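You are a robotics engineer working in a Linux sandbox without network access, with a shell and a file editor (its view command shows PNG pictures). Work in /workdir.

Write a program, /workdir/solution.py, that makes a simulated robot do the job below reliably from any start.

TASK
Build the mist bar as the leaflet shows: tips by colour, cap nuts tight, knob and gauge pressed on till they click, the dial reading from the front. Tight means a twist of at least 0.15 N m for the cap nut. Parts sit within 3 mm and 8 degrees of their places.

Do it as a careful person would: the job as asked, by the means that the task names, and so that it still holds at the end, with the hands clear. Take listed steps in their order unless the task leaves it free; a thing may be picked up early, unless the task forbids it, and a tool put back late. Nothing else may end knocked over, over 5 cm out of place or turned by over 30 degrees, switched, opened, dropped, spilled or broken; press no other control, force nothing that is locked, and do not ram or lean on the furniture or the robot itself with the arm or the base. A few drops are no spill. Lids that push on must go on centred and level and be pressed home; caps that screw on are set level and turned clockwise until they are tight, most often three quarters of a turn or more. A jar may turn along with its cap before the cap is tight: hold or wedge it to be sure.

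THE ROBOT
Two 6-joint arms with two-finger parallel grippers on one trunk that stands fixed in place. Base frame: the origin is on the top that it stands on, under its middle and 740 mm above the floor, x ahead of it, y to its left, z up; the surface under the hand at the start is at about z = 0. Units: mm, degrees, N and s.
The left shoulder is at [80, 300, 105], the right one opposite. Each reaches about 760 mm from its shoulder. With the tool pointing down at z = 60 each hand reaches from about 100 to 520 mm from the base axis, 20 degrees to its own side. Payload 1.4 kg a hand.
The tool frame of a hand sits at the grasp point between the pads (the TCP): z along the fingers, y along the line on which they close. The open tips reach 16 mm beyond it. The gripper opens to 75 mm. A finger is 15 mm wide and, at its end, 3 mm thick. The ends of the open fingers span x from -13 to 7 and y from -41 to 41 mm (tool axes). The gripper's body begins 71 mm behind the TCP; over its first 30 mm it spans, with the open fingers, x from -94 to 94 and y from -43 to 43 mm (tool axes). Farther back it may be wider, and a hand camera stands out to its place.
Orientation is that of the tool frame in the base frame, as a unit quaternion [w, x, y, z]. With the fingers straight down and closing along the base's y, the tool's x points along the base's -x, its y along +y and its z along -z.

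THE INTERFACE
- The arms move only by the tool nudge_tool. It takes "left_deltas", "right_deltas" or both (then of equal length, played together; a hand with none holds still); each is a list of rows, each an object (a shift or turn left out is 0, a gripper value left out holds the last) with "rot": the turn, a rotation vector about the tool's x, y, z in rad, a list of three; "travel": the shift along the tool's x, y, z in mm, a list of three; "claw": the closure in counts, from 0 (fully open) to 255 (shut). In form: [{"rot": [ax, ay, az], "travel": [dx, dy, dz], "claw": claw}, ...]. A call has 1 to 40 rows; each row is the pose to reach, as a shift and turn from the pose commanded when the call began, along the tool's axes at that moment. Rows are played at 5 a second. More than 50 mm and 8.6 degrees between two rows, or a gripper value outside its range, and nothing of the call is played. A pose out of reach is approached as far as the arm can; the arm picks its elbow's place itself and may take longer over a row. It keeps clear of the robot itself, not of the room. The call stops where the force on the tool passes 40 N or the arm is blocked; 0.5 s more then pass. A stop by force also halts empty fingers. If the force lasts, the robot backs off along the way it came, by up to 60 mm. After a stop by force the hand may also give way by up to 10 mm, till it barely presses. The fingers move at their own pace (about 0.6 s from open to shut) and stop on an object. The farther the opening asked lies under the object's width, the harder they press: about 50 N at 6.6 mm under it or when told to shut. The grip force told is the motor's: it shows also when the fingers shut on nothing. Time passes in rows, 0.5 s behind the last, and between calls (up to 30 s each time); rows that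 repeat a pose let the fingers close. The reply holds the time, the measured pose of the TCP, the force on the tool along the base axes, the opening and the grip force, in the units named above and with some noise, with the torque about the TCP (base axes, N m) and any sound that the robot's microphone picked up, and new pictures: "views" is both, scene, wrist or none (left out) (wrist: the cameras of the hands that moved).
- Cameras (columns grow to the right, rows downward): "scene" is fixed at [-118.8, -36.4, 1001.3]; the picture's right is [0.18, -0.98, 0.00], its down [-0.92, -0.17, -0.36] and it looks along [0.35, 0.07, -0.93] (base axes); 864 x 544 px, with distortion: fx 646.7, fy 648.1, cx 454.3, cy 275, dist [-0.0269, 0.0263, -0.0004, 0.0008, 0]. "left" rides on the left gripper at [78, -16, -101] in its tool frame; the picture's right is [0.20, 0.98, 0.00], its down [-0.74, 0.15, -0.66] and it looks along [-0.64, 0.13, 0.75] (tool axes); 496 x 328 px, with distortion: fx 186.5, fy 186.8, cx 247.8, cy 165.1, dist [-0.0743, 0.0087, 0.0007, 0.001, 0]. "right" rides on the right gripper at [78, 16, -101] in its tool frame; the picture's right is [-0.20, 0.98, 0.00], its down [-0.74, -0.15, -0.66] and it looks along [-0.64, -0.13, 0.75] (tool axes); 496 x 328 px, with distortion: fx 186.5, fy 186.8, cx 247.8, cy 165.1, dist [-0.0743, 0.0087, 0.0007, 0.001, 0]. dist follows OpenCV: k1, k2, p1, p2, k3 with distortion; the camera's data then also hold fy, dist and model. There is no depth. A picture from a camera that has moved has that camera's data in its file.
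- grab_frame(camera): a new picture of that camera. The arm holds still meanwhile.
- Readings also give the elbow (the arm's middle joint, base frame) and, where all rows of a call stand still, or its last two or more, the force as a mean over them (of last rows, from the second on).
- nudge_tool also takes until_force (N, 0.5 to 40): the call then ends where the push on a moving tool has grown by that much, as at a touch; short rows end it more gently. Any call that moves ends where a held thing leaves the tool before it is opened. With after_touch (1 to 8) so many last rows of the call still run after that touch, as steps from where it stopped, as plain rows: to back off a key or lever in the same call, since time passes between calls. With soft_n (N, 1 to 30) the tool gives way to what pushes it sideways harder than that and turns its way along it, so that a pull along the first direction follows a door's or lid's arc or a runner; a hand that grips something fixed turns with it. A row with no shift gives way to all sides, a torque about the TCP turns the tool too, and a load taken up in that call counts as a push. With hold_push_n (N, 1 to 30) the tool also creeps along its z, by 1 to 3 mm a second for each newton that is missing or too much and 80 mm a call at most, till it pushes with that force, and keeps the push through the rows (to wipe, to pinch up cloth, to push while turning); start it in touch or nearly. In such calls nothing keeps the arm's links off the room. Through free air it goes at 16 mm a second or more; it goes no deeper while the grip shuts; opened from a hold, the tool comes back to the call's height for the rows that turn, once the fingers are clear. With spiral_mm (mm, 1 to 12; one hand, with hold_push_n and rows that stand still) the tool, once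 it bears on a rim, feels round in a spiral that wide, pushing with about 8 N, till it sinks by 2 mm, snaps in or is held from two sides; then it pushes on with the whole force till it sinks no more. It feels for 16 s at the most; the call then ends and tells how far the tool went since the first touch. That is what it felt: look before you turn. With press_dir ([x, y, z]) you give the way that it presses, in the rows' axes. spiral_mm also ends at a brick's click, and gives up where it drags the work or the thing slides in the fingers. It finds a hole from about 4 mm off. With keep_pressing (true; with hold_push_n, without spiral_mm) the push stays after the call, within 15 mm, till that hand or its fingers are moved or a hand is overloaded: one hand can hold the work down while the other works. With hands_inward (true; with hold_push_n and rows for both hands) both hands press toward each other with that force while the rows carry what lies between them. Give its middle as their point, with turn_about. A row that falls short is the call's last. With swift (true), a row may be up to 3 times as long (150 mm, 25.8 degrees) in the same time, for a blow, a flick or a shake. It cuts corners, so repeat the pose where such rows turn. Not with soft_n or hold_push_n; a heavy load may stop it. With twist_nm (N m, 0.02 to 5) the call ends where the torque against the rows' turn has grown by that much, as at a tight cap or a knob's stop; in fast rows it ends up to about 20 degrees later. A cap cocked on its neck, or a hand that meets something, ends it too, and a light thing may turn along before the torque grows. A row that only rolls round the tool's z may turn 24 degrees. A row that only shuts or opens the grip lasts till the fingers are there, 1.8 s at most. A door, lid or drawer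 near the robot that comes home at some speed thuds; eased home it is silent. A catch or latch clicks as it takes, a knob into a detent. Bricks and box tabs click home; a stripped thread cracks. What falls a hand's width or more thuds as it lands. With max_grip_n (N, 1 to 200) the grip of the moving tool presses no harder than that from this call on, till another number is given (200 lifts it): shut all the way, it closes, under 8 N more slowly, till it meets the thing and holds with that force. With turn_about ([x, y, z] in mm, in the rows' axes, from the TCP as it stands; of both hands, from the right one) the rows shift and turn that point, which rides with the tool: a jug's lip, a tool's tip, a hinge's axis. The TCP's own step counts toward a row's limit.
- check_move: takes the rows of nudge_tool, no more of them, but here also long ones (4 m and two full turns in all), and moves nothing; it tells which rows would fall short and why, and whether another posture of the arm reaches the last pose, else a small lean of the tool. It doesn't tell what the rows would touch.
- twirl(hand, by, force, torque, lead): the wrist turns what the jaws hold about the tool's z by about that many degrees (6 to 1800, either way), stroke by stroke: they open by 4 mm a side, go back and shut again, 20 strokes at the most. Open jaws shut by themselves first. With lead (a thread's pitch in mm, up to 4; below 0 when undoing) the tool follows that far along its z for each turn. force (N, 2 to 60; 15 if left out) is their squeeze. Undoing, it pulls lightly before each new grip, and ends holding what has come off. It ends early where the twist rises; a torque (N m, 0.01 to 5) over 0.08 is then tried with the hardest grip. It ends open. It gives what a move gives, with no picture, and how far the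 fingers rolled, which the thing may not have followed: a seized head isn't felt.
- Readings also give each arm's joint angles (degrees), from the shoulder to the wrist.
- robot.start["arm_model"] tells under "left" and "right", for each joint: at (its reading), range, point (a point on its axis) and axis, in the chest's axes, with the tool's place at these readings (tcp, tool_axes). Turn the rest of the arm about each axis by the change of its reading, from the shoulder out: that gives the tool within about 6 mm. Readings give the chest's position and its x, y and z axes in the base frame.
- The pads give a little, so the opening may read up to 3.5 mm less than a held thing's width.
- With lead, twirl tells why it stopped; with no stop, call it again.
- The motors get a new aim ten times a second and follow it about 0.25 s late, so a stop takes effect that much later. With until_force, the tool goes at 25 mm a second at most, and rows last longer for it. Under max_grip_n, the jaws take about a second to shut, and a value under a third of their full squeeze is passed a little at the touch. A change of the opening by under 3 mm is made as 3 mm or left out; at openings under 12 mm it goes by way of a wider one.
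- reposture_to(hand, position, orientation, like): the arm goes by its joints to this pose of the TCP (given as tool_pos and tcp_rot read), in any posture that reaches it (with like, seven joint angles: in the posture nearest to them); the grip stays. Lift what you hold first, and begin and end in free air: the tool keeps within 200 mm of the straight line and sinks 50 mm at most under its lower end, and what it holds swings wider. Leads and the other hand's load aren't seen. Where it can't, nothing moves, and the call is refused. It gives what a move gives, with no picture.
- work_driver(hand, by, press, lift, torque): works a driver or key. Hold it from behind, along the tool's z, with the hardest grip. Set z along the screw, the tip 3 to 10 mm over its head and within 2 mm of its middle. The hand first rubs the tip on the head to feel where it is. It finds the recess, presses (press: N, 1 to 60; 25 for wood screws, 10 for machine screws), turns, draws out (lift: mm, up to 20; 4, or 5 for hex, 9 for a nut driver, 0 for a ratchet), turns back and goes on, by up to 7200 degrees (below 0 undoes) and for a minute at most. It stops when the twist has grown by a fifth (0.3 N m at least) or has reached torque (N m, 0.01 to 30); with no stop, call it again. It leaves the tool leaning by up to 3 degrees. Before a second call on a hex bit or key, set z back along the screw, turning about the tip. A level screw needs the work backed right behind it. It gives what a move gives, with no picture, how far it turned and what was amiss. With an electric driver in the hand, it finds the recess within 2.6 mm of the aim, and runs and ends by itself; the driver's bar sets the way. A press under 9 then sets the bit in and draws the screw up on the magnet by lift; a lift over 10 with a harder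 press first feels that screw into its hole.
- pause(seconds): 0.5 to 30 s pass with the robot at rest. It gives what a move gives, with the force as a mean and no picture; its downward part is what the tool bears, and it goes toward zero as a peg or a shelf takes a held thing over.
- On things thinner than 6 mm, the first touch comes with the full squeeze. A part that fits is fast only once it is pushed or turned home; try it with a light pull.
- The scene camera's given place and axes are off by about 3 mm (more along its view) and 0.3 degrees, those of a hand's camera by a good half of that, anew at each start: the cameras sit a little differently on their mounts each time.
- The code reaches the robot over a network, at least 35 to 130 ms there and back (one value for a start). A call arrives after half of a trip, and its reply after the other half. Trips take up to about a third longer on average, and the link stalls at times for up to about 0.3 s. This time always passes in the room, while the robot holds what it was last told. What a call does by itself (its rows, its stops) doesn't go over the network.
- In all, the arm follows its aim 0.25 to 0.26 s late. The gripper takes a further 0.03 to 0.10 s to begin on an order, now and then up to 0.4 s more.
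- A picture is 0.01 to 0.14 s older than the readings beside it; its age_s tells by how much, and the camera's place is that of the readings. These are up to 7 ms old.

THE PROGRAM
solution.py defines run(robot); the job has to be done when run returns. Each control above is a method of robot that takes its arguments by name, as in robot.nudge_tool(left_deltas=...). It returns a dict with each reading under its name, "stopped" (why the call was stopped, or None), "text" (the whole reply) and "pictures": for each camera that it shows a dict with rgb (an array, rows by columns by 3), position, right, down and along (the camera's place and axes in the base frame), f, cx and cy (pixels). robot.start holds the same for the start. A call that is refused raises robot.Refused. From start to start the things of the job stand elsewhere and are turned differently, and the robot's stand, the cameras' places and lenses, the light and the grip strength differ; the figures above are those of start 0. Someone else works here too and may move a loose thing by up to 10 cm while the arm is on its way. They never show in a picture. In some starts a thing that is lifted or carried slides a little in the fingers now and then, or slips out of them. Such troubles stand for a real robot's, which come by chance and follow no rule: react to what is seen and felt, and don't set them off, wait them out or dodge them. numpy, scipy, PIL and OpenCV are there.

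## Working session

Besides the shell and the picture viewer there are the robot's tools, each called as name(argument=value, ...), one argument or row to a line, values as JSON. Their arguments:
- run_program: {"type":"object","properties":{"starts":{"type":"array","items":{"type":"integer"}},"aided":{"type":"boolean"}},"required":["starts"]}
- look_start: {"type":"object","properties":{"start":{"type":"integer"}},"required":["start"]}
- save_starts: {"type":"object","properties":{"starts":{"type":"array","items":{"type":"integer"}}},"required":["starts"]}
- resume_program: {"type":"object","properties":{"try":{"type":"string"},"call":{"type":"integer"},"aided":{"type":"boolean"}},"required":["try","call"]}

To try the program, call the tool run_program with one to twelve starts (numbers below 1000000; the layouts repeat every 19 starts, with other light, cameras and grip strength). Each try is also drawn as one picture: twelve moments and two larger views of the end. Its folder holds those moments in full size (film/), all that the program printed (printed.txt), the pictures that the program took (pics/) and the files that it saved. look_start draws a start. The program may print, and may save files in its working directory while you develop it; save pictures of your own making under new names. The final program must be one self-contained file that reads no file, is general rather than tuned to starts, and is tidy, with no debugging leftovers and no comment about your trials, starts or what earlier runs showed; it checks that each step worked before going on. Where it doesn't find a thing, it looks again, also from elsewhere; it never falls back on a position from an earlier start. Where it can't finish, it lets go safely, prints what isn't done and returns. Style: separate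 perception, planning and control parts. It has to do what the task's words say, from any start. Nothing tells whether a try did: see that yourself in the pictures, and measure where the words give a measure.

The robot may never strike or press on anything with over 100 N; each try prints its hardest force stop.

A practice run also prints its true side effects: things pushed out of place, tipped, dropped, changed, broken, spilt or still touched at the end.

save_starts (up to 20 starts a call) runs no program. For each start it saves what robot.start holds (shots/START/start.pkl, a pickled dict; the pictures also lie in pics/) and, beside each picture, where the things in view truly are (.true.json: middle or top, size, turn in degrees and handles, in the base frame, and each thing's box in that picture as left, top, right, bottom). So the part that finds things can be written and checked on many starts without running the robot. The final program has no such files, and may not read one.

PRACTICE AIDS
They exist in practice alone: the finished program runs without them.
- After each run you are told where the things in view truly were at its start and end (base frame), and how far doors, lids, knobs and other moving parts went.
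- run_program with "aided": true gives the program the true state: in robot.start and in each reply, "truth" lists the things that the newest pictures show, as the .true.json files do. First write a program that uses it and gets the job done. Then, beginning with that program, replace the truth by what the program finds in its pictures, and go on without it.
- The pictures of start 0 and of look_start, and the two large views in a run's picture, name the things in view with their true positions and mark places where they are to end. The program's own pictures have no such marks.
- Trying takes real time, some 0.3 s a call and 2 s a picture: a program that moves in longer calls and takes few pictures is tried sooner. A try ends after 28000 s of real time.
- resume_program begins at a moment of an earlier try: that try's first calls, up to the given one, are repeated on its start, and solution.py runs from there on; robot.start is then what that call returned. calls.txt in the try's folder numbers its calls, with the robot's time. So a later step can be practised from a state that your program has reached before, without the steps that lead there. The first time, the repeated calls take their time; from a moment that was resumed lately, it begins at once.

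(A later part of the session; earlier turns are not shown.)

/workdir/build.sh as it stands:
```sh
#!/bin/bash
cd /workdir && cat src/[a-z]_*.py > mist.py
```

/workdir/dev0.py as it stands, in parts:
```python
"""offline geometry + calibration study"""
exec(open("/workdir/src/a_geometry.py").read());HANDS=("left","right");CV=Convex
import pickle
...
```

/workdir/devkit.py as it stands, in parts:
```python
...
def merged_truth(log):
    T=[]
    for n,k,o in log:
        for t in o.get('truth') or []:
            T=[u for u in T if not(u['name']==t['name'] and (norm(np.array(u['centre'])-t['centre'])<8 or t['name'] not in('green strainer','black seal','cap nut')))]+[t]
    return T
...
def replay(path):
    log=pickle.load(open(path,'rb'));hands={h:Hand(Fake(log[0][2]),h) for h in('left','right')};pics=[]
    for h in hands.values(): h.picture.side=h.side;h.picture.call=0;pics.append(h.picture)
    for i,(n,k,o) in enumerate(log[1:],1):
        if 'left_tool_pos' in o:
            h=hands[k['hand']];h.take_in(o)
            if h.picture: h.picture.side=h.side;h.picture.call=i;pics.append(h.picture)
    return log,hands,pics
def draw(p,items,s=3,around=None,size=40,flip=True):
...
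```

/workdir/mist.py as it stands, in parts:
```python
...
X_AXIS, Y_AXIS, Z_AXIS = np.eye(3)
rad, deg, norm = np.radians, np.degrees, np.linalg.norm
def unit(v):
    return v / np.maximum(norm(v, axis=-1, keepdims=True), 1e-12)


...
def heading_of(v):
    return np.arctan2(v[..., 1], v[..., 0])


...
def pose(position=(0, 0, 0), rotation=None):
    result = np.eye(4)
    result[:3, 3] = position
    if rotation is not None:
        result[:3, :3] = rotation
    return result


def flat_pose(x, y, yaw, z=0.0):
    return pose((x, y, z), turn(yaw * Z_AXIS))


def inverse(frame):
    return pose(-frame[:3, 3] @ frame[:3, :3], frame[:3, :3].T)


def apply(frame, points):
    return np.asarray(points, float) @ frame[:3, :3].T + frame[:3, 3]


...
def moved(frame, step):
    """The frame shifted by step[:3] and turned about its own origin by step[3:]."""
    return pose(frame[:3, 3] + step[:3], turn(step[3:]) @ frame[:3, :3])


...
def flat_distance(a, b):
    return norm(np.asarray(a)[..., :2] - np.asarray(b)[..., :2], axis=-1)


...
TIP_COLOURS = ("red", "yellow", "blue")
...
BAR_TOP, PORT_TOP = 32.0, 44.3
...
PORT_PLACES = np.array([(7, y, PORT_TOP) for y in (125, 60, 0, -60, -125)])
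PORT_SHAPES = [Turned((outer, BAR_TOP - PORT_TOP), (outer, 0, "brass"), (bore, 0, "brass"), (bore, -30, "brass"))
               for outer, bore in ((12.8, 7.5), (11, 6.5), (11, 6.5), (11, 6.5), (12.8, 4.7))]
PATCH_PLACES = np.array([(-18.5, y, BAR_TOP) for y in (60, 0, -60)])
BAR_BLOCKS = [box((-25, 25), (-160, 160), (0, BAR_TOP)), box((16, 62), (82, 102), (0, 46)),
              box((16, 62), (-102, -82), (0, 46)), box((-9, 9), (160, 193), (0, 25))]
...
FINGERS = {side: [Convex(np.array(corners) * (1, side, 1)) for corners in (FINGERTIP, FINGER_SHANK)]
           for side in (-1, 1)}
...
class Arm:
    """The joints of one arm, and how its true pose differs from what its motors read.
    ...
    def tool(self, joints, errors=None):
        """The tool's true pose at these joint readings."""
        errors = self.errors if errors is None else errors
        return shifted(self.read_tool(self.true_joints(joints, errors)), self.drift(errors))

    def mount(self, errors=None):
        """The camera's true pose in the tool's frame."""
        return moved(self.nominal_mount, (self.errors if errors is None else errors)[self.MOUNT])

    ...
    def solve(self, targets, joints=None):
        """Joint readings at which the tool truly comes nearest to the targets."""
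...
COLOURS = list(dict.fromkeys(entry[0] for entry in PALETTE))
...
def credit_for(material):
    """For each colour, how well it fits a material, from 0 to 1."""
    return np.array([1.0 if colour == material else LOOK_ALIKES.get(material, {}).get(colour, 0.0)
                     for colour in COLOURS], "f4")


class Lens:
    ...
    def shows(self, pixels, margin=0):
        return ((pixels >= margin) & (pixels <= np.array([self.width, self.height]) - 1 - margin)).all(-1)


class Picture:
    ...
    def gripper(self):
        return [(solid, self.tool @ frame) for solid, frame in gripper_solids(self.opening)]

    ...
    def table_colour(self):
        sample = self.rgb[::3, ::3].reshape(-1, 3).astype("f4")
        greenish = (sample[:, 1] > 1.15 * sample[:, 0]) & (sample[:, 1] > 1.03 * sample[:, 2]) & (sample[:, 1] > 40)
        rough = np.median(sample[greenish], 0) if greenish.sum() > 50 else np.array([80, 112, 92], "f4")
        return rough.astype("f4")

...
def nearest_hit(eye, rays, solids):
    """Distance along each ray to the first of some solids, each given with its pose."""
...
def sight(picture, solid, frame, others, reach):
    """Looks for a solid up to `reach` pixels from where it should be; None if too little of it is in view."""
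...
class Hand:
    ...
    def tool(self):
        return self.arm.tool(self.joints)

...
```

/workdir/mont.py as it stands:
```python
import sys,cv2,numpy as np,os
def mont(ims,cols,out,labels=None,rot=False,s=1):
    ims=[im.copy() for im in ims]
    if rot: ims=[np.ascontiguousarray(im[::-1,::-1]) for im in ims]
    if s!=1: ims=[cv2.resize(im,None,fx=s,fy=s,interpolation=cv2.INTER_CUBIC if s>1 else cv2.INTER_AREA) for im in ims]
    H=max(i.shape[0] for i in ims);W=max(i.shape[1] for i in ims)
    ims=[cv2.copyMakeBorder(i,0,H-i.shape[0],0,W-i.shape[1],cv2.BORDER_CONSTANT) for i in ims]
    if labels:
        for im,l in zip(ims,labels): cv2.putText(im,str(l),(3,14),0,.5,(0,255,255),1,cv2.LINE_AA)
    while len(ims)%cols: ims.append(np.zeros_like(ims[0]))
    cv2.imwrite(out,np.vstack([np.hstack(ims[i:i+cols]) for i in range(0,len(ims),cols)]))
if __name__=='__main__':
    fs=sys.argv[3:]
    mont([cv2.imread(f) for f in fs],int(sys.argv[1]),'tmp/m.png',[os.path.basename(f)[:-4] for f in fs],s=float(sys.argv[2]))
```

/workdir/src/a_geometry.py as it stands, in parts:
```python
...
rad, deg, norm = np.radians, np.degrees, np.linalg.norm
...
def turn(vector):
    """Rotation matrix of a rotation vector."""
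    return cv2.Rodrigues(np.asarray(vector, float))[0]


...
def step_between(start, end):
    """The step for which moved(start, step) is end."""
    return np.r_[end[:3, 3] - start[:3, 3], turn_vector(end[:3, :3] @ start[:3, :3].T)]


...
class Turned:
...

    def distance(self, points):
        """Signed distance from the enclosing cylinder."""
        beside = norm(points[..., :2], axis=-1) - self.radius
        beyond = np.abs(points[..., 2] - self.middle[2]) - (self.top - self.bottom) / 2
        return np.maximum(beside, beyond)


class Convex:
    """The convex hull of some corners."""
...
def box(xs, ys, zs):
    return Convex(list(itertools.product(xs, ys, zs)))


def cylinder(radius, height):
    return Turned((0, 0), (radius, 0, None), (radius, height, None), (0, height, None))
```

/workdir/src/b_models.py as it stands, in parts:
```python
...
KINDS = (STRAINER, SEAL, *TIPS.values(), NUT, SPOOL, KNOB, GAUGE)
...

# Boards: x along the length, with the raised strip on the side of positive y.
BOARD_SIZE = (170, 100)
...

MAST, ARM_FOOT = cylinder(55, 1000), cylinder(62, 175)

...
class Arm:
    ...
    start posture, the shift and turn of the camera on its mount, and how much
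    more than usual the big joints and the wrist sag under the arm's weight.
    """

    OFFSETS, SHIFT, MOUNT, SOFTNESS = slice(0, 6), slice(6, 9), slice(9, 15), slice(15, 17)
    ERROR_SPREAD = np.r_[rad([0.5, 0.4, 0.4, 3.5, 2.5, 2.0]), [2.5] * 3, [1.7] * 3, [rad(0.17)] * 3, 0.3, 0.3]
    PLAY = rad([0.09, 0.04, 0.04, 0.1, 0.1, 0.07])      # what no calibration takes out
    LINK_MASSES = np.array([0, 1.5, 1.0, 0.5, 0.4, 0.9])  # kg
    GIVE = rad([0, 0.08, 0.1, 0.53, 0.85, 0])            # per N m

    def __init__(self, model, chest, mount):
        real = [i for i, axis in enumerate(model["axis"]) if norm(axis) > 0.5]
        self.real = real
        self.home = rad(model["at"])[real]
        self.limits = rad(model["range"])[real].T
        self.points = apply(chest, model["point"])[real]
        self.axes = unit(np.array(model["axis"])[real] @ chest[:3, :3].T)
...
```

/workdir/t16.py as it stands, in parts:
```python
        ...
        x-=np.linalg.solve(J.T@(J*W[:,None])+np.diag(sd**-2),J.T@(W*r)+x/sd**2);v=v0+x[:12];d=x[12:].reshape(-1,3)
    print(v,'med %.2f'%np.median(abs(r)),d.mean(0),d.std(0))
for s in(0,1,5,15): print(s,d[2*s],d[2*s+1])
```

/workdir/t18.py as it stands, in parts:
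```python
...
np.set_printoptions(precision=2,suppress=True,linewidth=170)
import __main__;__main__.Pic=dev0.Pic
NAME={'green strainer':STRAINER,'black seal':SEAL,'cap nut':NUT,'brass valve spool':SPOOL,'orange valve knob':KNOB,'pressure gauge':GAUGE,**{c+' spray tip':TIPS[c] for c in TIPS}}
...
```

View /workdir/tmp/m.png

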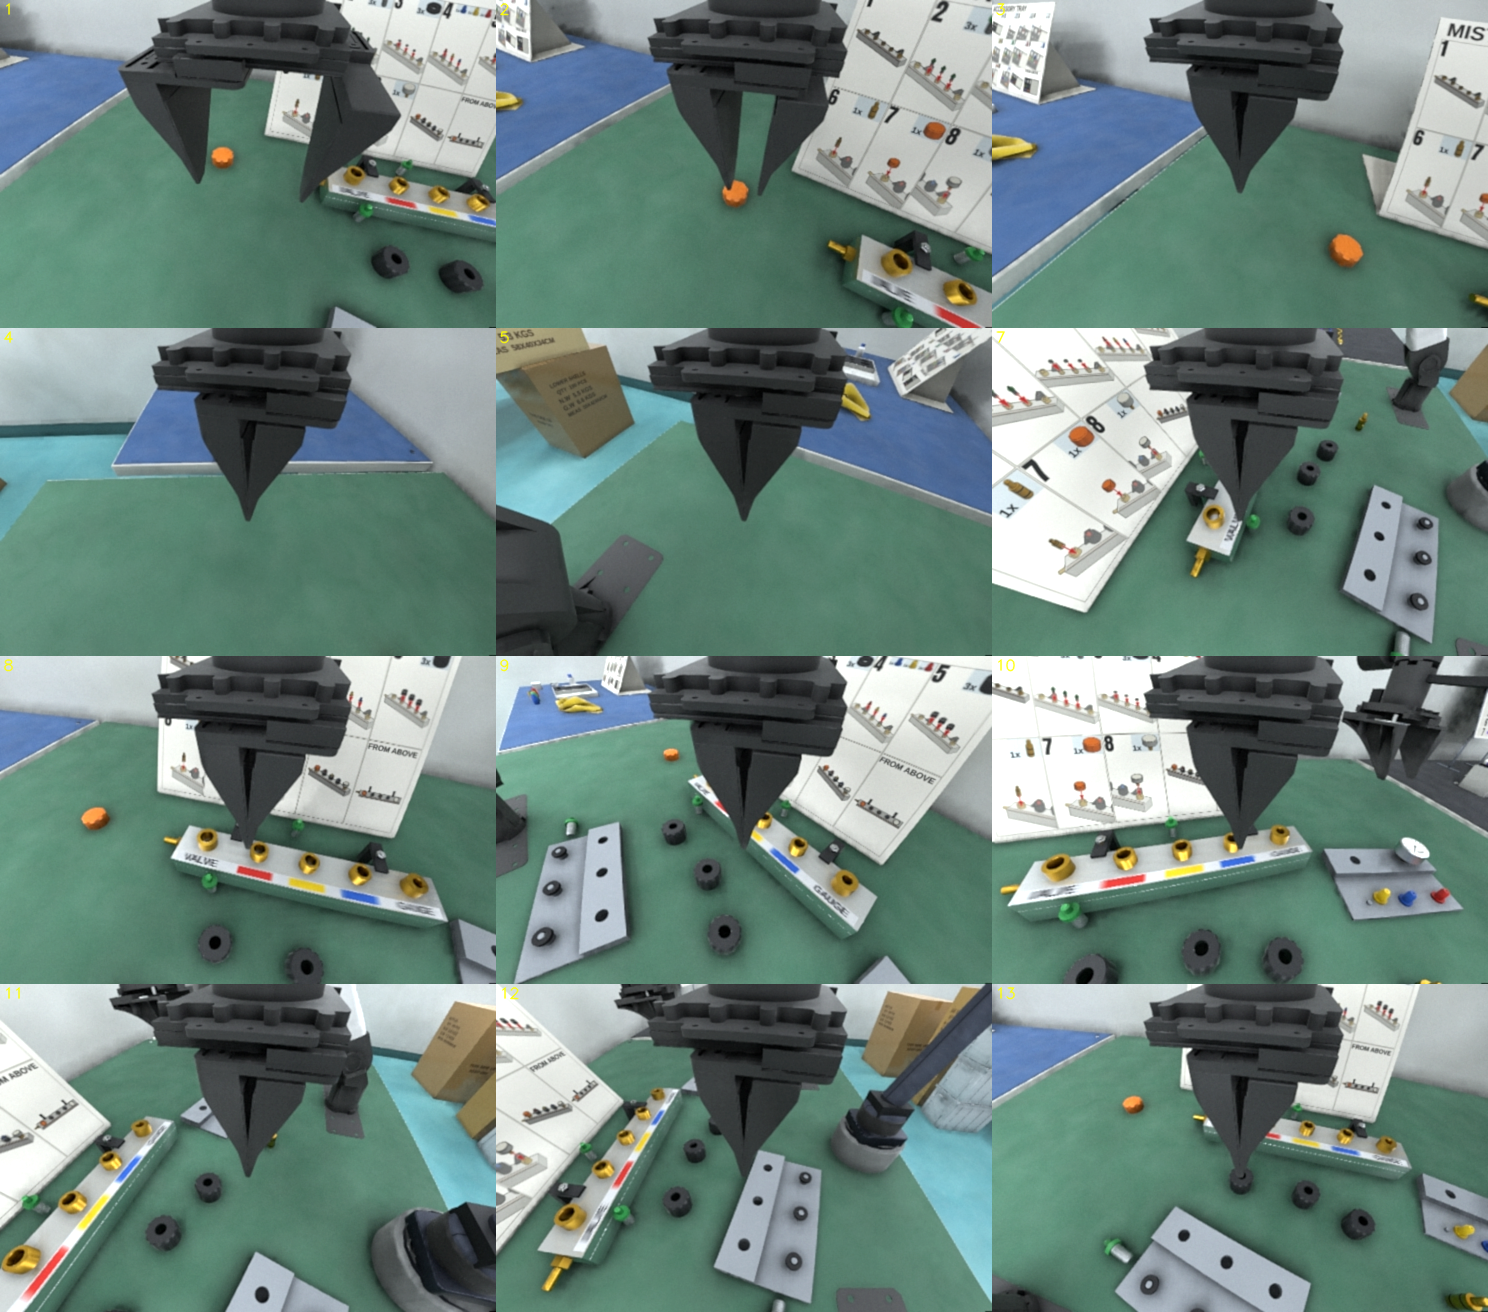

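```bash
cd /workdir; cat > src/d_calibration.py <<'E'


# =============================================================================
# Perception: finding the bar and calibrating the arms
# =============================================================================

@dataclass(eq=False)
class Fixture:
    """Something on the table that is not to be moved."""
    blocks: list   # solids, each with its pose in the fixture's frame
    pose: np.ndarray

    def solids(self):
        return [(solid, self.pose @ frame) for solid, frame in self.blocks]


@dataclass(eq=False)
class Mark:
    """A point of a thing (or, with no thing, of the tool) and where a picture shows it."""
    thing: object
    point: np.ndarray
    picture: Picture
    pixel: np.ndarray
    precision: np.ndarray


def adjust(marks, rounds=4):
    """Fits the arms' errors, each picture's joint play and the things' places to the marks."""
    pictures = list(dict.fromkeys(mark.picture for mark in marks))
    arms = list(dict.fromkeys(picture.arm for picture in pictures))
    things = list(dict.fromkeys(mark.thing for mark in marks if mark.thing))
    spreads = [Arm.ERROR_SPREAD] * len(arms) + [Arm.PLAY] * len(pictures) + [np.array([30, 30, 0.2])] * len(things)
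    ends = np.cumsum([len(spread) for spread in spreads])
    slots = {owner: np.arange(end - len(spread), end)
             for owner, spread, end in zip(arms + pictures + things, spreads, ends)}
    for _ in range(rounds):
        normal = np.diag(np.concatenate(spreads) ** -2.0)
        pull = -normal @ np.concatenate([arm.errors for arm in arms] + [picture.play for picture in pictures]
                                        + [np.zeros(3 * len(things))])
        for arm in arms:
            own = [picture for picture in pictures if picture.arm is arm]
            for picture, variants in zip(own, varied_poses(arm, own)):
                for mark in (mark for mark in marks if mark.picture is picture):
                    miss, slopes = mark_slopes(mark, *variants)
                    weight = mark.precision / (1 + miss @ mark.precision @ miss / 9)
                    used = np.concatenate([slots[owner] for owner in (arm, picture, mark.thing) if owner])
                    normal[np.ix_(used, used)] += slopes.T @ weight @ slopes
                    pull[used] += slopes.T @ weight @ miss
        step = np.linalg.solve(normal, pull)
        for arm in arms:
            arm.errors = arm.errors + step[slots[arm]]
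        for picture in pictures:
            picture.play = picture.play + step[slots[picture]]
        for thing in things:
            x, y, yaw = step[slots[thing]]
            thing.pose = moved(thing.pose, np.array([x, y, 0, 0, 0, yaw]))


NUDGE = 1e-4  # the step of numerical derivatives


def varied_poses(arm, pictures):
    """For each picture, the tool's and the mount's poses: as they are, then with each unknown nudged."""
    joints = np.array([picture.joints + picture.play for picture in pictures])
    errors = arm.errors + NUDGE * np.eye(len(arm.errors) + 1, len(arm.errors), -1)
    tools = [arm.tool(joints, each) for each in errors] + [arm.tool(joints + each) for each in NUDGE * np.eye(6)]
    mounts = np.array([arm.mount(each) for each in errors] + [arm.mount()] * 6)
    return [(each, mounts) for each in np.stack(tools, 1)]


def mark_slopes(mark, tools, mounts):
    """How far a mark lies from its predicted pixel, and how that pixel moves with each unknown."""
    cameras, points = mounts, np.tile(mark.point, (len(mounts), 1))
    if mark.thing:
        place = apply(mark.thing.pose, mark.point)
        nudges = NUDGE * np.array([X_AXIS, Y_AXIS, np.cross(Z_AXIS, place - mark.thing.pose[:3, 3])])
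        cameras = np.concatenate([tools @ mounts, [tools[0] @ mounts[0]] * 3])
        points = place + np.vstack([0 * points, nudges])
    pixels = mark.picture.lens.pixels(np.einsum("ni,nij->nj", points - cameras[:, :3, 3], cameras[:, :3, :3]))
    return mark.pixel - pixels[0], (pixels[1:] - pixels[0]).T / NUDGE


def finger_marks(picture):
    """The fingertips, which tell how the camera sits on its mount."""
    marks = []
    for side, (tip, _) in FINGERS.items():
        frame = pose(side * picture.opening / 2 * Y_AXIS)
        other = [(piece, picture.tool @ inverse(frame)) for piece in FINGERS[-side]]
        seen = sight(picture, tip, picture.tool @ frame, other, 8)
        if seen and seen.edge_score > 0.25:
            marks.append(Mark(None, apply(frame, tip.middle), picture, seen.pixel, seen.precision))
    return marks


def stripes_in(picture):
    """Coloured patches of about the size of those on the bar, as (colour, middle, direction)."""
    stripes = []
    for colour in TIP_COLOURS:
        mask = credit_for(colour)[picture.colours] > 0.5
        labels, _ = ndimage.label(mask)
        for number, area in enumerate(ndimage.find_objects(labels), 1):
            rows, columns = np.nonzero(labels[area] == number)
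            rays = picture.lens.rays[rows + area[0].start, columns + area[1].start] @ picture.camera[:3, :3].T
            if len(rows) < 25 or rays[:, 2].max() > -0.3:
                continue
            points = picture.eye + rays * (BAR_TOP - picture.eye[2]) / rays[:, 2:]
            variances, directions = np.linalg.eigh(np.cov(points[:, :2].T))
            width, length = np.sqrt(12 * variances.clip(0))
            if 25 < length < 58 and 5 < width < 0.55 * length:
                stripes.append((colour, points.mean(0), directions[:, 1]))
    return stripes


def patch_row_in(picture):
    """The bar's three patches from left to right as (colour, middle), if the picture shows them all."""
    for row in itertools.combinations(stripes_in(picture), 3):
        row = sorted(row, key=lambda stripe: -stripe[1][1])
        left, middle, right = (stripe[1] for stripe in row)
        if (len({stripe[0] for stripe in row}) == 3 and abs(norm(left - right) - 120) < 22
                and norm((left + right) / 2 - middle) < 9
                and all(abs(stripe[2] @ unit(left - right)[:2]) > 0.9 for stripe in row)):
            return [stripe[:2] for stripe in row]
    return None


def find_bar(pictures):
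    """The bar, the colours of its patches and rough marks for them; None if no picture shows the patches."""
    rows = {picture: row for picture in pictures if (row := patch_row_in(picture))}
    if not rows:
        return None
    orders = [tuple(colour for colour, _ in row) for row in rows.values()]
    colours = max(orders, key=orders.count)
    rows = {picture: row for (picture, row), order in zip(rows.items(), orders) if order == colours}
    places = np.median([[middle for _, middle in row] for row in rows.values()], 0)
    heading = flat_pose(*places[1, :2], heading_of(places[0] - places[2]) - np.pi / 2)
    blocks = [(block, pose()) for block in BAR_BLOCKS] + list(zip(PORT_SHAPES, map(pose, PORT_PLACES)))
    bar = Fixture(blocks, heading @ pose(-PATCH_PLACES[1] * (1, 1, 0)))
    marks = [Mark(bar, place, picture, picture.pixels(middle), np.eye(2) / 1.5 ** 2)
             for picture, row in rows.items() for place, (_, middle) in zip(PATCH_PLACES, row)]
    return bar, colours, marks


def port_marks(picture, bar, reach):
    """The bar's empty ports, as far as the picture shows them."""
    marks = []
    for shape, place in zip(PORT_SHAPES, PORT_PLACES):
        others = picture.gripper() + [(solid, frame) for solid, frame in bar.solids() if solid is not shape]
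        seen = sight(picture, shape, bar.pose @ pose(place), others, reach)
        if seen and seen.share > 0.5 and seen.edge_score > 0.25 and seen.colour_score > 0.4:
            marks.append(Mark(bar, place + shape.middle, picture, seen.pixel, seen.precision))
    return marks
E
./build.sh; cat > u2.py <<'E'
from devkit import *
import sys
def L(k): return replay(glob.glob(f'runs/0[01][09]_start{k}/log.pkl')[-1])
if __name__=='__main__':
  for k in sys.argv[1:]:
    log,hands,pics=L(k);t=time.time()
    fm=[m for p in pics if p.opening>10 for m in finger_marks(p)]
    bar,cols,marks=find_bar(pics)
    print(k,cols,bar.pose[:2,3],len(fm),[sum(m.picture.side==s for m in marks)//3 for s in hands],'t%.1f'%(time.time()-t))
    adjust(fm+marks,6)
    for reach in(8,3):
        for p in pics: p.place()
        pm=[m for p in pics for m in port_marks(p,bar,reach)]
        adjust(fm+pm)
        for p in pics: p.place()
        r=np.array([m.pixel-m.picture.pixels(apply(bar.pose,m.point)) for m in pm])
        print('  ports',[sum(m.picture.side==s for m in pm) for s in hands],'rms',np.sqrt((r**2).mean(0)),'med %.2f'%np.median(norm(r,axis=1)),'t%.1f'%(time.time()-t))
    for s,h in hands.items(): print('  ',s,deg(h.arm.errors[:6]),h.arm.errors[6:12],deg(h.arm.errors[12:15]),h.arm.errors[15:])
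E
OMP_NUM_THREADS=1 python u2.py 0 1 5 15
```

```text
0 ('red', 'yellow', 'blue') [375.54  58.25] 12 [5, 5] t0.5
  ports [32, 29] rms [0.1  0.12] med 0.12 t1.1
  ports [32, 29] rms [0.08 0.1 ] med 0.10 t1.6
   left [-0.68  0.33 -0.01 -1.45 -2.89  1.31] [ 1.    0.05 -2.84 -0.23  0.95 -0.44] [ 0.05 -0.12 -0.03] [-0.33 -0.15]
   right [-0.26 -0.24  0.05  4.25 -0.45 -0.87] [-1.   -0.05 -1.14 -2.82 -0.93  2.12] [ 0.01 -0.03 -0.02] [-0.42 -0.04]
1 ('red', 'yellow', 'blue') [369.5  -57.54] 12 [6, 4] t0.5
  ports [29, 32] rms [0.1  0.09] med 0.10 t1.0
  ports [29, 32] rms [0.1  0.09] med 0.10 t1.5
   left [-0.08  0.35 -0.02 -1.04 -0.08  0.39] [ 0.12 -0.71 -2.48  2.32  1.46 -0.01] [-0.02 -0.05 -0.07] [-0.29 -0.1 ]
   right [-0.03 -0.02  0.05 -2.52 -0.08  0.78] [-0.12  0.71 -3.3   0.25  0.92  1.03] [ 0.11 -0.25 -0.21] [-0.36 -0.19]
5 ('red', 'yellow', 'blue') [373.85 -75.26] 12 [6, 4] t0.5
  ports [27, 32] rms [0.11 0.1 ] med 0.11 t1.1
  ports [25, 32] rms [0.09 0.09] med 0.10 t1.6
   left [ 0.17  0.07 -0.01  2.28  1.47 -0.3 ] [-1.2   0.05 -2.54 -0.11  2.51  3.03] [ 0.01 -0.25 -0.25] [-0.17 -0.19]
   right [-0.33  0.25  0.03 -2.17 -1.69  1.  ] [ 1.2  -0.05 -3.8   1.66 -0.6   2.2 ] [ 0.06 -0.24 -0.03] [-0.41 -0.14]
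15 ('red', 'yellow', 'blue') [366.02  -1.8 ] 12 [5, 4] t0.5
  ports [31, 30] rms [0.13 0.11] med 0.12 t1.1
  ports [31, 29] rms [0.13 0.1 ] med 0.11 t1.6
   left [ 0.26  0.09 -0.03 -1.27  1.37  1.7 ] [-0.34 -0.57 -2.35  0.67  1.42  1.18] [-0.08 -0.13 -0.03] [-0.36 -0.13]
   right [ 0.12 -0.15  0.07  4.85  0.17  2.8 ] [ 0.34  0.57 -1.32 -1.07  1.35 -0.94] [ 0.16 -0.32 -0.19] [-0.47 -0.01]
```

```bash
cd /workdir; cat > u2.py <<'E'
from devkit import *
import sys
def L(k): return replay(glob.glob(f'runs/0[01][09]_start{k}/log.pkl')[-1])
def cal(pics):
    fm=[m for p in pics if p.opening>10 for m in finger_marks(p)]
    bar,cols,marks=find_bar(pics)
    n=[sum(m.picture.side==s for m in marks)//3 for s in('left','right')]
    adjust(fm+marks,6)
    for reach in(8,3):
        for p in pics: p.place()
        pm=[m for p in pics for m in port_marks(p,bar,reach)]
        adjust(fm+pm)
    for p in pics: p.place()
    r=np.array([m.pixel-m.picture.pixels(apply(bar.pose,m.point)) for m in pm])
    return bar,cols,n,[sum(m.picture.side==s for m in pm) for s in('left','right')],np.sqrt((r**2).mean())
if __name__=='__main__':
  E=[]
  for k in range(19):
    log,hands,pics=L(k)
    bar,cols,n,m,r=cal(pics)
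    print(k,cols,bar.pose[:2,3],'%.1f'%deg(heading_of(bar.pose[:3,0])),n,m,'%.2f'%r)
    E+=[h.arm.errors/Arm.ERROR_SPREAD for h in hands.values()]
  print(np.mean(E,0),np.std(E,0),sep='\n')
E
OMP_NUM_THREADS=1 python u2.py
```

```text
0 ('red', 'yellow', 'blue') [369.57  40.92] -0.0 [5, 5] [32, 29] 0.09
1 ('red', 'yellow', 'blue') [369.2 -60.4] -0.1 [6, 4] [29, 32] 0.09
2 ('red', 'yellow', 'blue') [318.77  39.43] 0.1 [6, 5] [33, 29] 0.11
3 ('red', 'yellow', 'blue') [ 369.84 -160.43] -0.3 [2, 4] [19, 37] 0.15
4 ('red', 'yellow', 'blue') [369.69 -60.92] -0.2 [5, 4] [29, 32] 0.08
5 ('red', 'yellow', 'blue') [369.52 -61.93] -0.1 [6, 4] [25, 32] 0.09
6 ('red', 'yellow', 'blue') [368.83  38.85] -0.1 [7, 6] [33, 31] 0.10
7 ('red', 'yellow', 'blue') [369.8  -61.34] -0.1 [5, 4] [28, 33] 0.11
8 ('red', 'yellow', 'blue') [ 318.54 -110.  ] -0.3 [2, 7] [20, 33] 0.11
9 ('red', 'yellow', 'blue') [ 369.59 -159.93] -0.5 [1, 3] [18, 34] 0.12
10 ('red', 'yellow', 'blue') [ 368.68 -159.82] -0.2 [2, 4] [22, 32] 0.15
11 ('red', 'yellow', 'blue') [369.57 240.47] 0.2 [2, 1] [30, 13] 0.09
12 ('red', 'yellow', 'blue') [318.73 -10.1 ] -0.0 [5, 7] [29, 34] 0.12
13 ('red', 'yellow', 'blue') [ 368.24 -161.18] -0.3 [2, 4] [21, 35] 0.13
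14 ('red', 'yellow', 'blue') [369.14  39.34] -0.1 [6, 6] [33, 30] 0.10
15 ('red', 'yellow', 'blue') [370.01 -10.68] 0.0 [5, 4] [31, 29] 0.12
16 ('red', 'yellow', 'blue') [318.93 -11.01] -0.1 [6, 6] [33, 30] 0.13
17 ('red', 'yellow', 'blue') [368.75 -60.15] -0.3 [5, 4] [29, 32] 0.16
18 ('red', 'yellow', 'blue') [ 319.04 -160.4 ] -0.3 [1, 6] [17, 35] 0.16
[-0.26  0.17  0.03 -0.08 -0.06 -0.13  0.    0.   -1.05  0.11  0.29  0.26  0.12 -0.73 -0.26 -1.18 -0.31]
[0.47 0.64 0.13 0.64 0.48 1.23 0.2  0.26 0.39 0.95 0.55 0.69 0.66 0.54 0.84 0.39 0.24]
```

```bash
cd /workdir; cat > src/e_things.py <<'E'


# =============================================================================
# Perception: finding the boards, the leaflet and the parts
# =============================================================================

CELL = 2.0
TABLE_X, TABLE_Y = np.arange(0, 640, CELL), np.arange(-720, 720, CELL)
TABLE_GRID = np.stack(np.meshgrid(TABLE_X, TABLE_Y, indexing="ij"), -1)


def top_view(pictures, height, solids):
    """For each cell of a level plane, the share of each colour in the pictures that show it."""
    votes = np.zeros(TABLE_GRID.shape[:2] + (len(COLOURS),), "f4")
    for picture in pictures:
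        distance = np.hypot(flat_distance(TABLE_GRID, picture.eye), picture.eye[2] - height)
        rows, columns = np.nonzero(distance < 460)
        pixels = picture.pixels(np.c_[TABLE_GRID[rows, columns], np.full(len(rows), height)])
        shown = picture.lens.shows(pixels)
        rows, columns, (across, down) = rows[shown], columns[shown], pixels[shown].round().astype(int).T
        rays = picture.lens.rays[::4, ::4] @ picture.camera[:3, :3].T
        depth = nearest_hit(picture.eye, rays.reshape(-1, 3), solids + picture.gripper()).reshape(rays.shape[:2])
        clear = ndimage.minimum_filter(depth, 3)[down // 4, across // 4] > distance[rows, columns] - 6
        votes[rows, columns, picture.colours[down, across]] += clear * (200 / distance[rows, columns]) ** 2
    return votes / (votes.sum(-1, keepdims=True) + 0.05)
E
./build.sh; cat > u3.py <<'E'
from u2 import *
BGR={'table':(70,110,60),'grey':(170,160,160),'white':(255,255,255),'black':(0,0,0),'steel':(110,100,100),'green':(0,255,0),'orange':(0,130,255),'red':(0,0,255),'blue':(255,60,0),'yellow':(0,255,255),'brass':(20,140,170)}
C=np.array([BGR[c] for c in COLOURS],'f4')
def tv_image(v): return (v@C+(1-v.sum(-1,keepdims=True))*np.array([120,0,120])).clip(0,255).astype('u1')[::-1,::-1]
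if __name__=='__main__':
    ims=[]
    for k in sys.argv[1:]:
        log,hands,pics=L(k);bar,*_=cal(pics)
        t=time.time()
        for h in(4,15,24): ims.append(tv_image(top_view(pics,h,bar.solids())))
        print(time.time()-t)
    mont(ims[0::3]+ims[1::3]+ims[2::3],len(ims)//3,'tmp/m.png')
E
OMP_NUM_THREADS=1 python u3.py 0 11
```

```text
1.7961680889129639
1.6253578662872314
```

View /workdir/tmp/m.png

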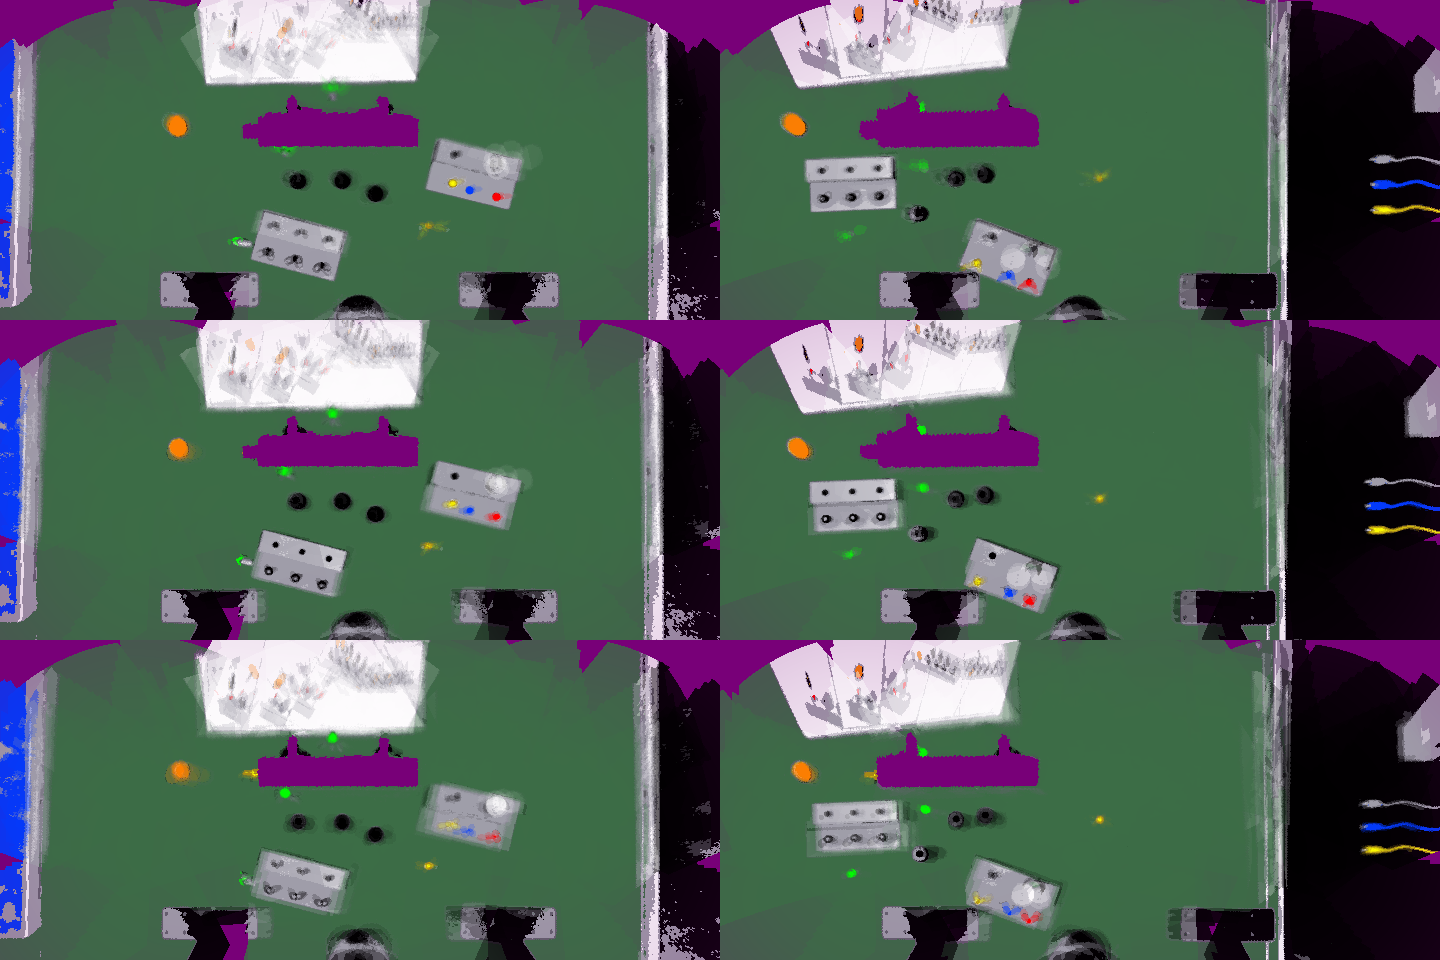

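```bash
cd /workdir; cat > u4.py <<'E'
from u2 import *
for k in (0,10,13,18):
    log,hands,pics=L(k)
    for t in merged_truth(log):
        if 'board' in t['name'] or 'leaf' in t['name']: print(k,t)
# orthophotos of boards in own frame
ims=[]
for k,name in((0,'strainer board'),(0,'tip board'),(14,'strainer board'),(14,'tip board')):
    log,hands,pics=L(k);bar,*_=cal(pics)
    t=[t for t in merged_truth(log) if t['name']==name][0]
    F=flat_pose(*t['centre'][:2],rad(t['yaw']))
    for h in(4,12,17):
        g=np.stack(np.meshgrid(np.arange(-110,110,.5),np.arange(70,-70,-.5)),-1);P=apply(F,np.dstack([g,np.full(g.shape[:2],h)]))
        acc=[]
        for p in sorted(pics,key=lambda p:norm(p.eye-F[:3,3]))[:7]:
            px=p.pixels(P).astype('f4');im=cv2.remap(p.rgb.astype('f4')*120/p.table_colour[1],px,None,cv2.INTER_CUBIC)
            ok=p.lens.shows(px)&np.isinf(nearest_hit(p.eye,unit(P-p.eye).reshape(-1,3),p.gripper())).reshape(px.shape[:2]);im[~ok]=np.nan;acc.append(im)
        im=np.nan_to_num(np.nanmedian(acc,0)).clip(0,255).astype('u1')[...,::-1].copy()
        for x in range(-100,101,10): cv2.line(im,(220+2*x,0),(220+2*x,8 if x%50 else 16),(0,255,255))
        for y in range(-60,61,10): cv2.line(im,(0,140-2*y),(8 if y%50 else 16,140-2*y),(0,255,255))
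        ims.append(im)
mont(ims,3,'tmp/m.png')
E
OMP_NUM_THREADS=1 python u4.py 2>/dev/null
```

```text
0 {'name': 'strainer board', 'centre': [149.0, 120.0, 9.0], 'size': [170.0, 100.0, 17.0], 'yaw': -104.0, 'tilt': 0, 'foot_top_z': [0.0, 17.0]}
0 {'name': 'tip board', 'centre': [291.0, -229.0, 7.0], 'size': [170.0, 100.0, 14.0], 'yaw': -104.0, 'tilt': 0, 'foot_top_z': [0.0, 14.0]}
10 {'name': 'leaflet', 'centre': [625.0, -99.0, 133.0], 'size': [420.0, 193.0, 265.0], 'yaw': -89.0, 'tilt': 0, 'foot_top_z': [0.0, 265.0]}
10 {'name': 'strainer board', 'centre': [275.0, 37.0, 9.0], 'size': [170.0, 100.0, 17.0], 'yaw': -92.0, 'tilt': 0, 'foot_top_z': [0.0, 17.0]}
10 {'name': 'tip board', 'centre': [287.0, -382.0, 7.0], 'size': [170.0, 100.0, 14.0], 'yaw': -70.0, 'tilt': 0, 'foot_top_z': [0.0, 14.0]}
13 {'name': 'leaflet', 'centre': [552.0, -276.0, 133.0], 'size': [420.0, 193.0, 265.0], 'yaw': -97.0, 'tilt': 0, 'foot_top_z': [0.0, 265.0]}
13 {'name': 'strainer board', 'centre': [258.0, 40.0, 9.0], 'size': [170.0, 100.0, 17.0], 'yaw': -90.0, 'tilt': 0, 'foot_top_z': [0.0, 17.0]}
13 {'name': 'tip board', 'centre': [307.0, -422.0, 7.0], 'size': [170.0, 100.0, 14.0], 'yaw': -94.0, 'tilt': 0, 'foot_top_z': [0.0, 14.0]}
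18 {'name': 'leaflet', 'centre': [531.0, -229.0, 133.0], 'size': [420.0, 193.0, 265.0], 'yaw': -85.0, 'tilt': 0, 'foot_top_z': [0.0, 265.0]}
18 {'name': 'strainer board', 'centre': [218.0, 48.0, 9.0], 'size': [170.0, 100.0, 17.0], 'yaw': -86.0, 'tilt': 0, 'foot_top_z': [0.0, 17.0]}
18 {'name': 'tip board', 'centre': [230.0, -388.0, 7.0], 'size': [170.0, 100.0, 14.0], 'yaw': -80.0, 'tilt': 0, 'foot_top_z': [0.0, 14.0]}
```

View /workdir/tmp/m.png

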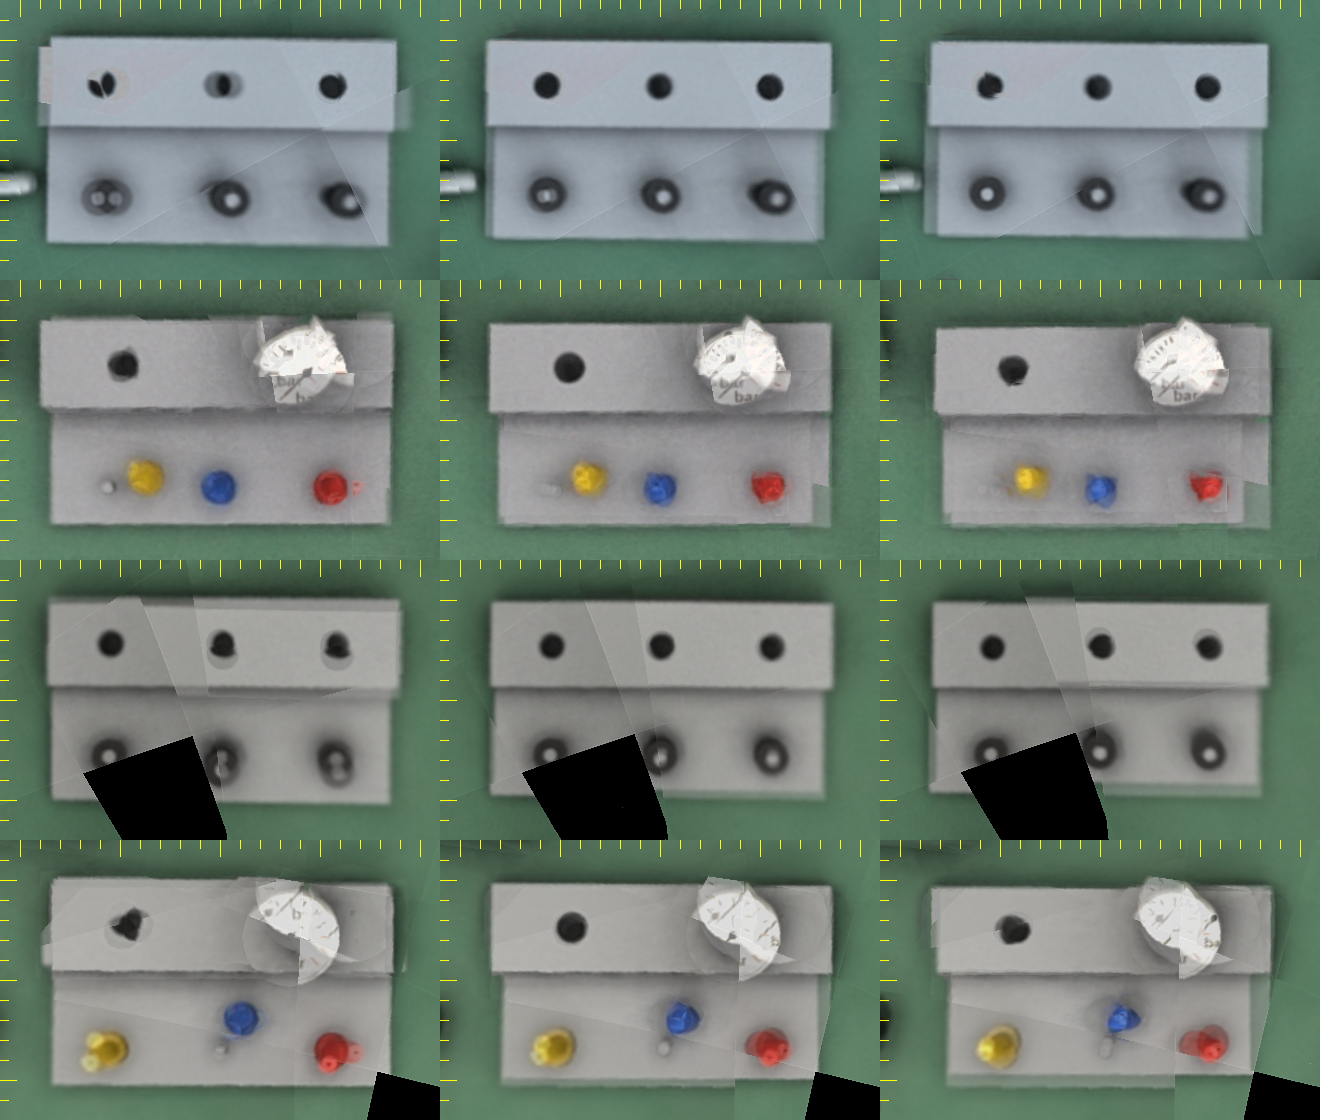

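```bash
cd /workdir; python - <<'E'
import re
p='src/b_models.py';s=open(p).read()
a=s.index('# Boards: x along');b=s.index('MAST, ARM_FOOT')
s=s[:a]+'''# Boards: x along the length, with a raised strip on the side of positive y and pegs on the other.
BOARD_SIZE, STRIP_TOP = (170, 100), 14
BOARD_BLOCKS = [box((-85, 85), (-50, 50), (0, 4)), box((-85, 85), (6, 50), (0, STRIP_TOP))]
BOARD_LAYOUTS = [  # the strip's open holes, the pegs' places and a peg
    ([(-55, 26), (0, 26), (55, 26)], [(-55, -26), (0, -26), (55, -26)], cylinder(3, 17)),
    ([(-45, 26)], [(-55, -33), (0, -33), (55, -33)], cylinder(3, 12))]

# The leaflet leans back from its lower edge, which runs along its frame's y.
LEAFLET_WIDTH = 420
LEAFLET_BLOCK = Convex([(x, y, z) for y in (-LEAFLET_WIDTH / 2, LEAFLET_WIDTH / 2)
                        for x, z in ((0, 0), (195, 0), (130, 265), (195, 265))])

'''+s[b:]
s=s.replace("GIVE = rad([0, 0.08, 0.1, 0.53, 0.85, 0]) ","GIVE = rad([0, 0.05, 0.06, 0.47, 0.75, 0])")
open(p,'w').write(s)
p='src/a_geometry.py';s=open(p).read()
s=s.replace('''    def distance(self, points):
        """Signed distance from the enclosing cylinder."""''','''    def rests(self):
        """The ways in which it can rest on a level surface: its axis' lean and its middle's height."""
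        section = np.vstack([self.profile, self.profile * (-1, 1)]) - (0, self.middle[2])
        hull = ConvexHull(section)
        for ends, (out, up, offset) in zip(section[hull.simplices], hull.equations):
            reach = ends @ (-up, out)
            if out > -1e-6 and min(-reach.min(), reach.max()) > 0.2 * -offset:
                yield abs(np.arctan2(out, -up)), -offset

    def distance(self, points):
        """Signed distance from the enclosing cylinder."""''')
open(p,'w').write(s)
E
cat >> src/e_things.py <<'E'


def share_of(view, *colours):
    return view[..., [COLOURS.index(colour) for colour in colours]].sum(-1)


def read_cells(image, points):
    """The values of a top view at some points."""
    cells = (np.asarray(points)[..., :2] - TABLE_GRID[0, 0]) / CELL
    return ndimage.map_coordinates(image, np.moveaxis(cells, -1, 0), order=1)


def best_rectangle(inside, outside, size, yaws):
    """The pose and score of the rectangle that `inside` fills best while `outside` surrounds it."""
    steps = np.arange(-norm(size) // 2 - 14, norm(size) // 2 + 15, CELL)
    grid = np.stack(np.meshgrid(steps, steps, [0], indexing="ij"), -1)[:, :, 0] - steps.mean() * np.array([1, 1, 0])
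    best = -np.inf, None
    for yaw in yaws:
        beyond = (np.abs(grid @ turn(yaw * Z_AXIS))[..., :2] - np.array(size) / 2).max(-1)
        bands = (beyond > -10) & (beyond <= 0), (beyond > 0) & (beyond < 10)
        scores = sum(cv2.filter2D(image, -1, band.astype("f4") / band.sum(), borderType=cv2.BORDER_CONSTANT)
                     for image, band in zip((inside, outside), bands)) / 2
        if scores.max() > best[0]:
            best = scores.max(), flat_pose(*TABLE_GRID[np.unravel_index(scores.argmax(), scores.shape)], yaw)
    return best


def find_leaflet(view):
    """The leaflet, found by the line on which it meets the table; None if there is none."""
    paper, table = share_of(view, "white", "grey"), share_of(view, "table")
    _, frame = best_rectangle(paper * (TABLE_GRID[..., 0] > 330), table, (30, LEAFLET_WIDTH), rad(np.arange(-30, 31, 1.0)))
    return Fixture([(LEAFLET_BLOCK, pose())], frame @ pose(-15 * X_AXIS))


def find_boards(view):
    """The boards, from a top view at the height of their strips."""
    grey, table = share_of(view, "grey", "white"), share_of(view, "table")
    left, boards = grey.copy(), []
    for _ in BOARD_LAYOUTS:
        score, frame = best_rectangle(left, table, BOARD_SIZE, rad(np.arange(0, 180, 2.0)))
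        if score < 0.6:
            break
        left[flat_distance(TABLE_GRID, frame[:3, 3]) < 90] = 0
        holed = 1 - cv2.blur(grey, (3, 3))
        frame, (_, pegs, peg) = max(
            itertools.product((frame, frame @ flat_pose(0, 0, np.pi)), BOARD_LAYOUTS),
            key=lambda choice: read_cells(holed, apply(choice[0], np.pad(choice[1][0], ((0, 0), (0, 1))))).mean())
        boards.append(Fixture([(block, pose()) for block in BOARD_BLOCKS]
                              + [(peg, flat_pose(x, y, 0)) for x, y in pegs], frame))
        boards[-1].score = score
    return boards
E
./build.sh; cat > u5.py <<'E'
from u3 import *
for kd in KINDS: print(kd.name,[(round(deg(a)),round(b,1)) for a,b in kd.shape.rests()])
ims=[]
for k in range(19):
    log,hands,pics=L(k);bar,*_=cal(pics);T=merged_truth(log)
    t0=time.time();v4=top_view(pics,4,bar.solids());lf=find_leaflet(v4);v=top_view(pics,12,bar.solids()+lf.solids());bs=find_boards(v);dt=time.time()-t0
    out=[]
    for t in T:
        F=flat_pose(*t['centre'][:2],rad(t['yaw']))
        if t['name']=='leaflet': e=step_between(F@flat_pose(0,-96.5,np.pi/2),lf.pose);out.append('leaf %.0f %.0f %.0f'%(e[0],e[1],deg(e[5])))
        if 'board' in t['name']:
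            b=min(bs,key=lambda b:norm(b.pose[:2,3]-F[:2,3]));e=step_between(F,b.pose);out.append('%s %.0f %.0f %.0f s%.2f peg%d'%(t['name'][:3],e[0],e[1],deg(e[5]),b.score,b.blocks[-1][0].top))
    print(k,len(bs),' | '.join(sorted(out)),'%.1f'%dt)
    if k in(0,10): ims+=[draw(p,lf.solids()+[s for b in bs for s in b.solids()],1) for p in pics if p.call in(3,6,10)]
mont(ims,3,'tmp/m.png')
E
OMP_NUM_THREADS=1 python u5.py
```

```text
strainer [(82, np.float64(7.9)), (0, np.float64(18.0))]
seal [(0, np.float64(2.0)), (90, np.float64(8.5)), (180, np.float64(2.0))]
red tip [(0, np.float64(9.0)), (180, np.float64(9.0)), (104, np.float64(6.8))]
yellow tip [(0, np.float64(9.0)), (180, np.float64(9.0)), (104, np.float64(6.8))]
blue tip [(0, np.float64(9.0)), (180, np.float64(9.0)), (104, np.float64(6.8))]
cap nut [(0, np.float64(12.5)), (90, np.float64(15.8)), (180, np.float64(12.5))]
spool [(180, np.float64(19.0)), (90, np.float64(7.0)), (0, np.float64(19.0))]
knob [(0, np.float64(9.0)), (180, np.float64(9.0)), (90, np.float64(17.0))]
gauge [(54, np.float64(14.4)), (0, np.float64(19.0)), (180, np.float64(19.0))]
0 2 str 1 0 0 s0.82 peg17 | tip -1 1 0 s0.78 peg12 6.4
1 2 leaf -9 -2 -0 | str -2 0 -0 s0.85 peg17 | tip -4 1 -1 s0.76 peg12 6.1
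2 2 leaf -7 1 1 | str -1 0 -0 s0.82 peg17 | tip -1 0 -1 s0.80 peg12 6.2
3 2 leaf -5 0 0 | str 1 0 -1 s0.82 peg17 | tip -4 2 -2 s0.77 peg12 6.5
4 2 leaf -9 -2 0 | str 0 0 -0 s0.83 peg17 | tip 0 0 -0 s0.77 peg12 6.2
5 2 str -2 -1 -1 s0.82 peg17 | tip -1 -1 -0 s0.83 peg12 6.1
6 2 leaf -9 0 -1 | str -1 -1 0 s0.81 peg17 | tip -3 1 -1 s0.78 peg12 6.2
7 2 leaf -12 -2 0 | str 0 -2 -0 s0.83 peg17 | tip -3 -1 0 s0.76 peg12 6.0
8 2 leaf -11 -1 -0 | str -1 2 -1 s0.84 peg17 | tip -3 2 -2 s0.76 peg12 6.3
9 2 leaf -6 1 0 | str -1 2 -1 s0.81 peg17 | tip -3 3 -2 s0.80 peg12 5.9
10 2 leaf -12 2 -0 | str -1 1 -0 s0.80 peg17 | tip -3 2 -0 s0.80 peg12 5.9
11 2 str -1 -2 -0 s0.80 peg17 | tip 0 -1 -0 s0.74 peg12 5.6
12 2 leaf -8 -1 0 | str -1 0 -0 s0.82 peg17 | tip -2 0 -1 s0.81 peg12 5.7
13 2 leaf -9 0 -0 | str -2 0 -0 s0.81 peg17 | tip -3 2 -0 s0.78 peg12 5.8
14 2 str 1 0 -0 s0.82 peg17 | tip -3 0 -1 s0.80 peg12 5.4
15 2 str 0 0 -0 s0.81 peg17 | tip 0 0 -1 s0.75 peg12 5.7
16 2 leaf -8 -2 -0 | str 1 -1 1 s0.81 peg17 | tip 0 -1 -0 s0.79 peg12 5.5
17 2 leaf -12 -1 -1 | str -1 -1 1 s0.83 peg17 | tip -4 2 -1 s0.76 peg12 5.5
18 2 leaf -8 0 0 | str 0 0 -0 s0.83 peg17 | tip -2 2 -0 s0.79 peg12 5.7
```

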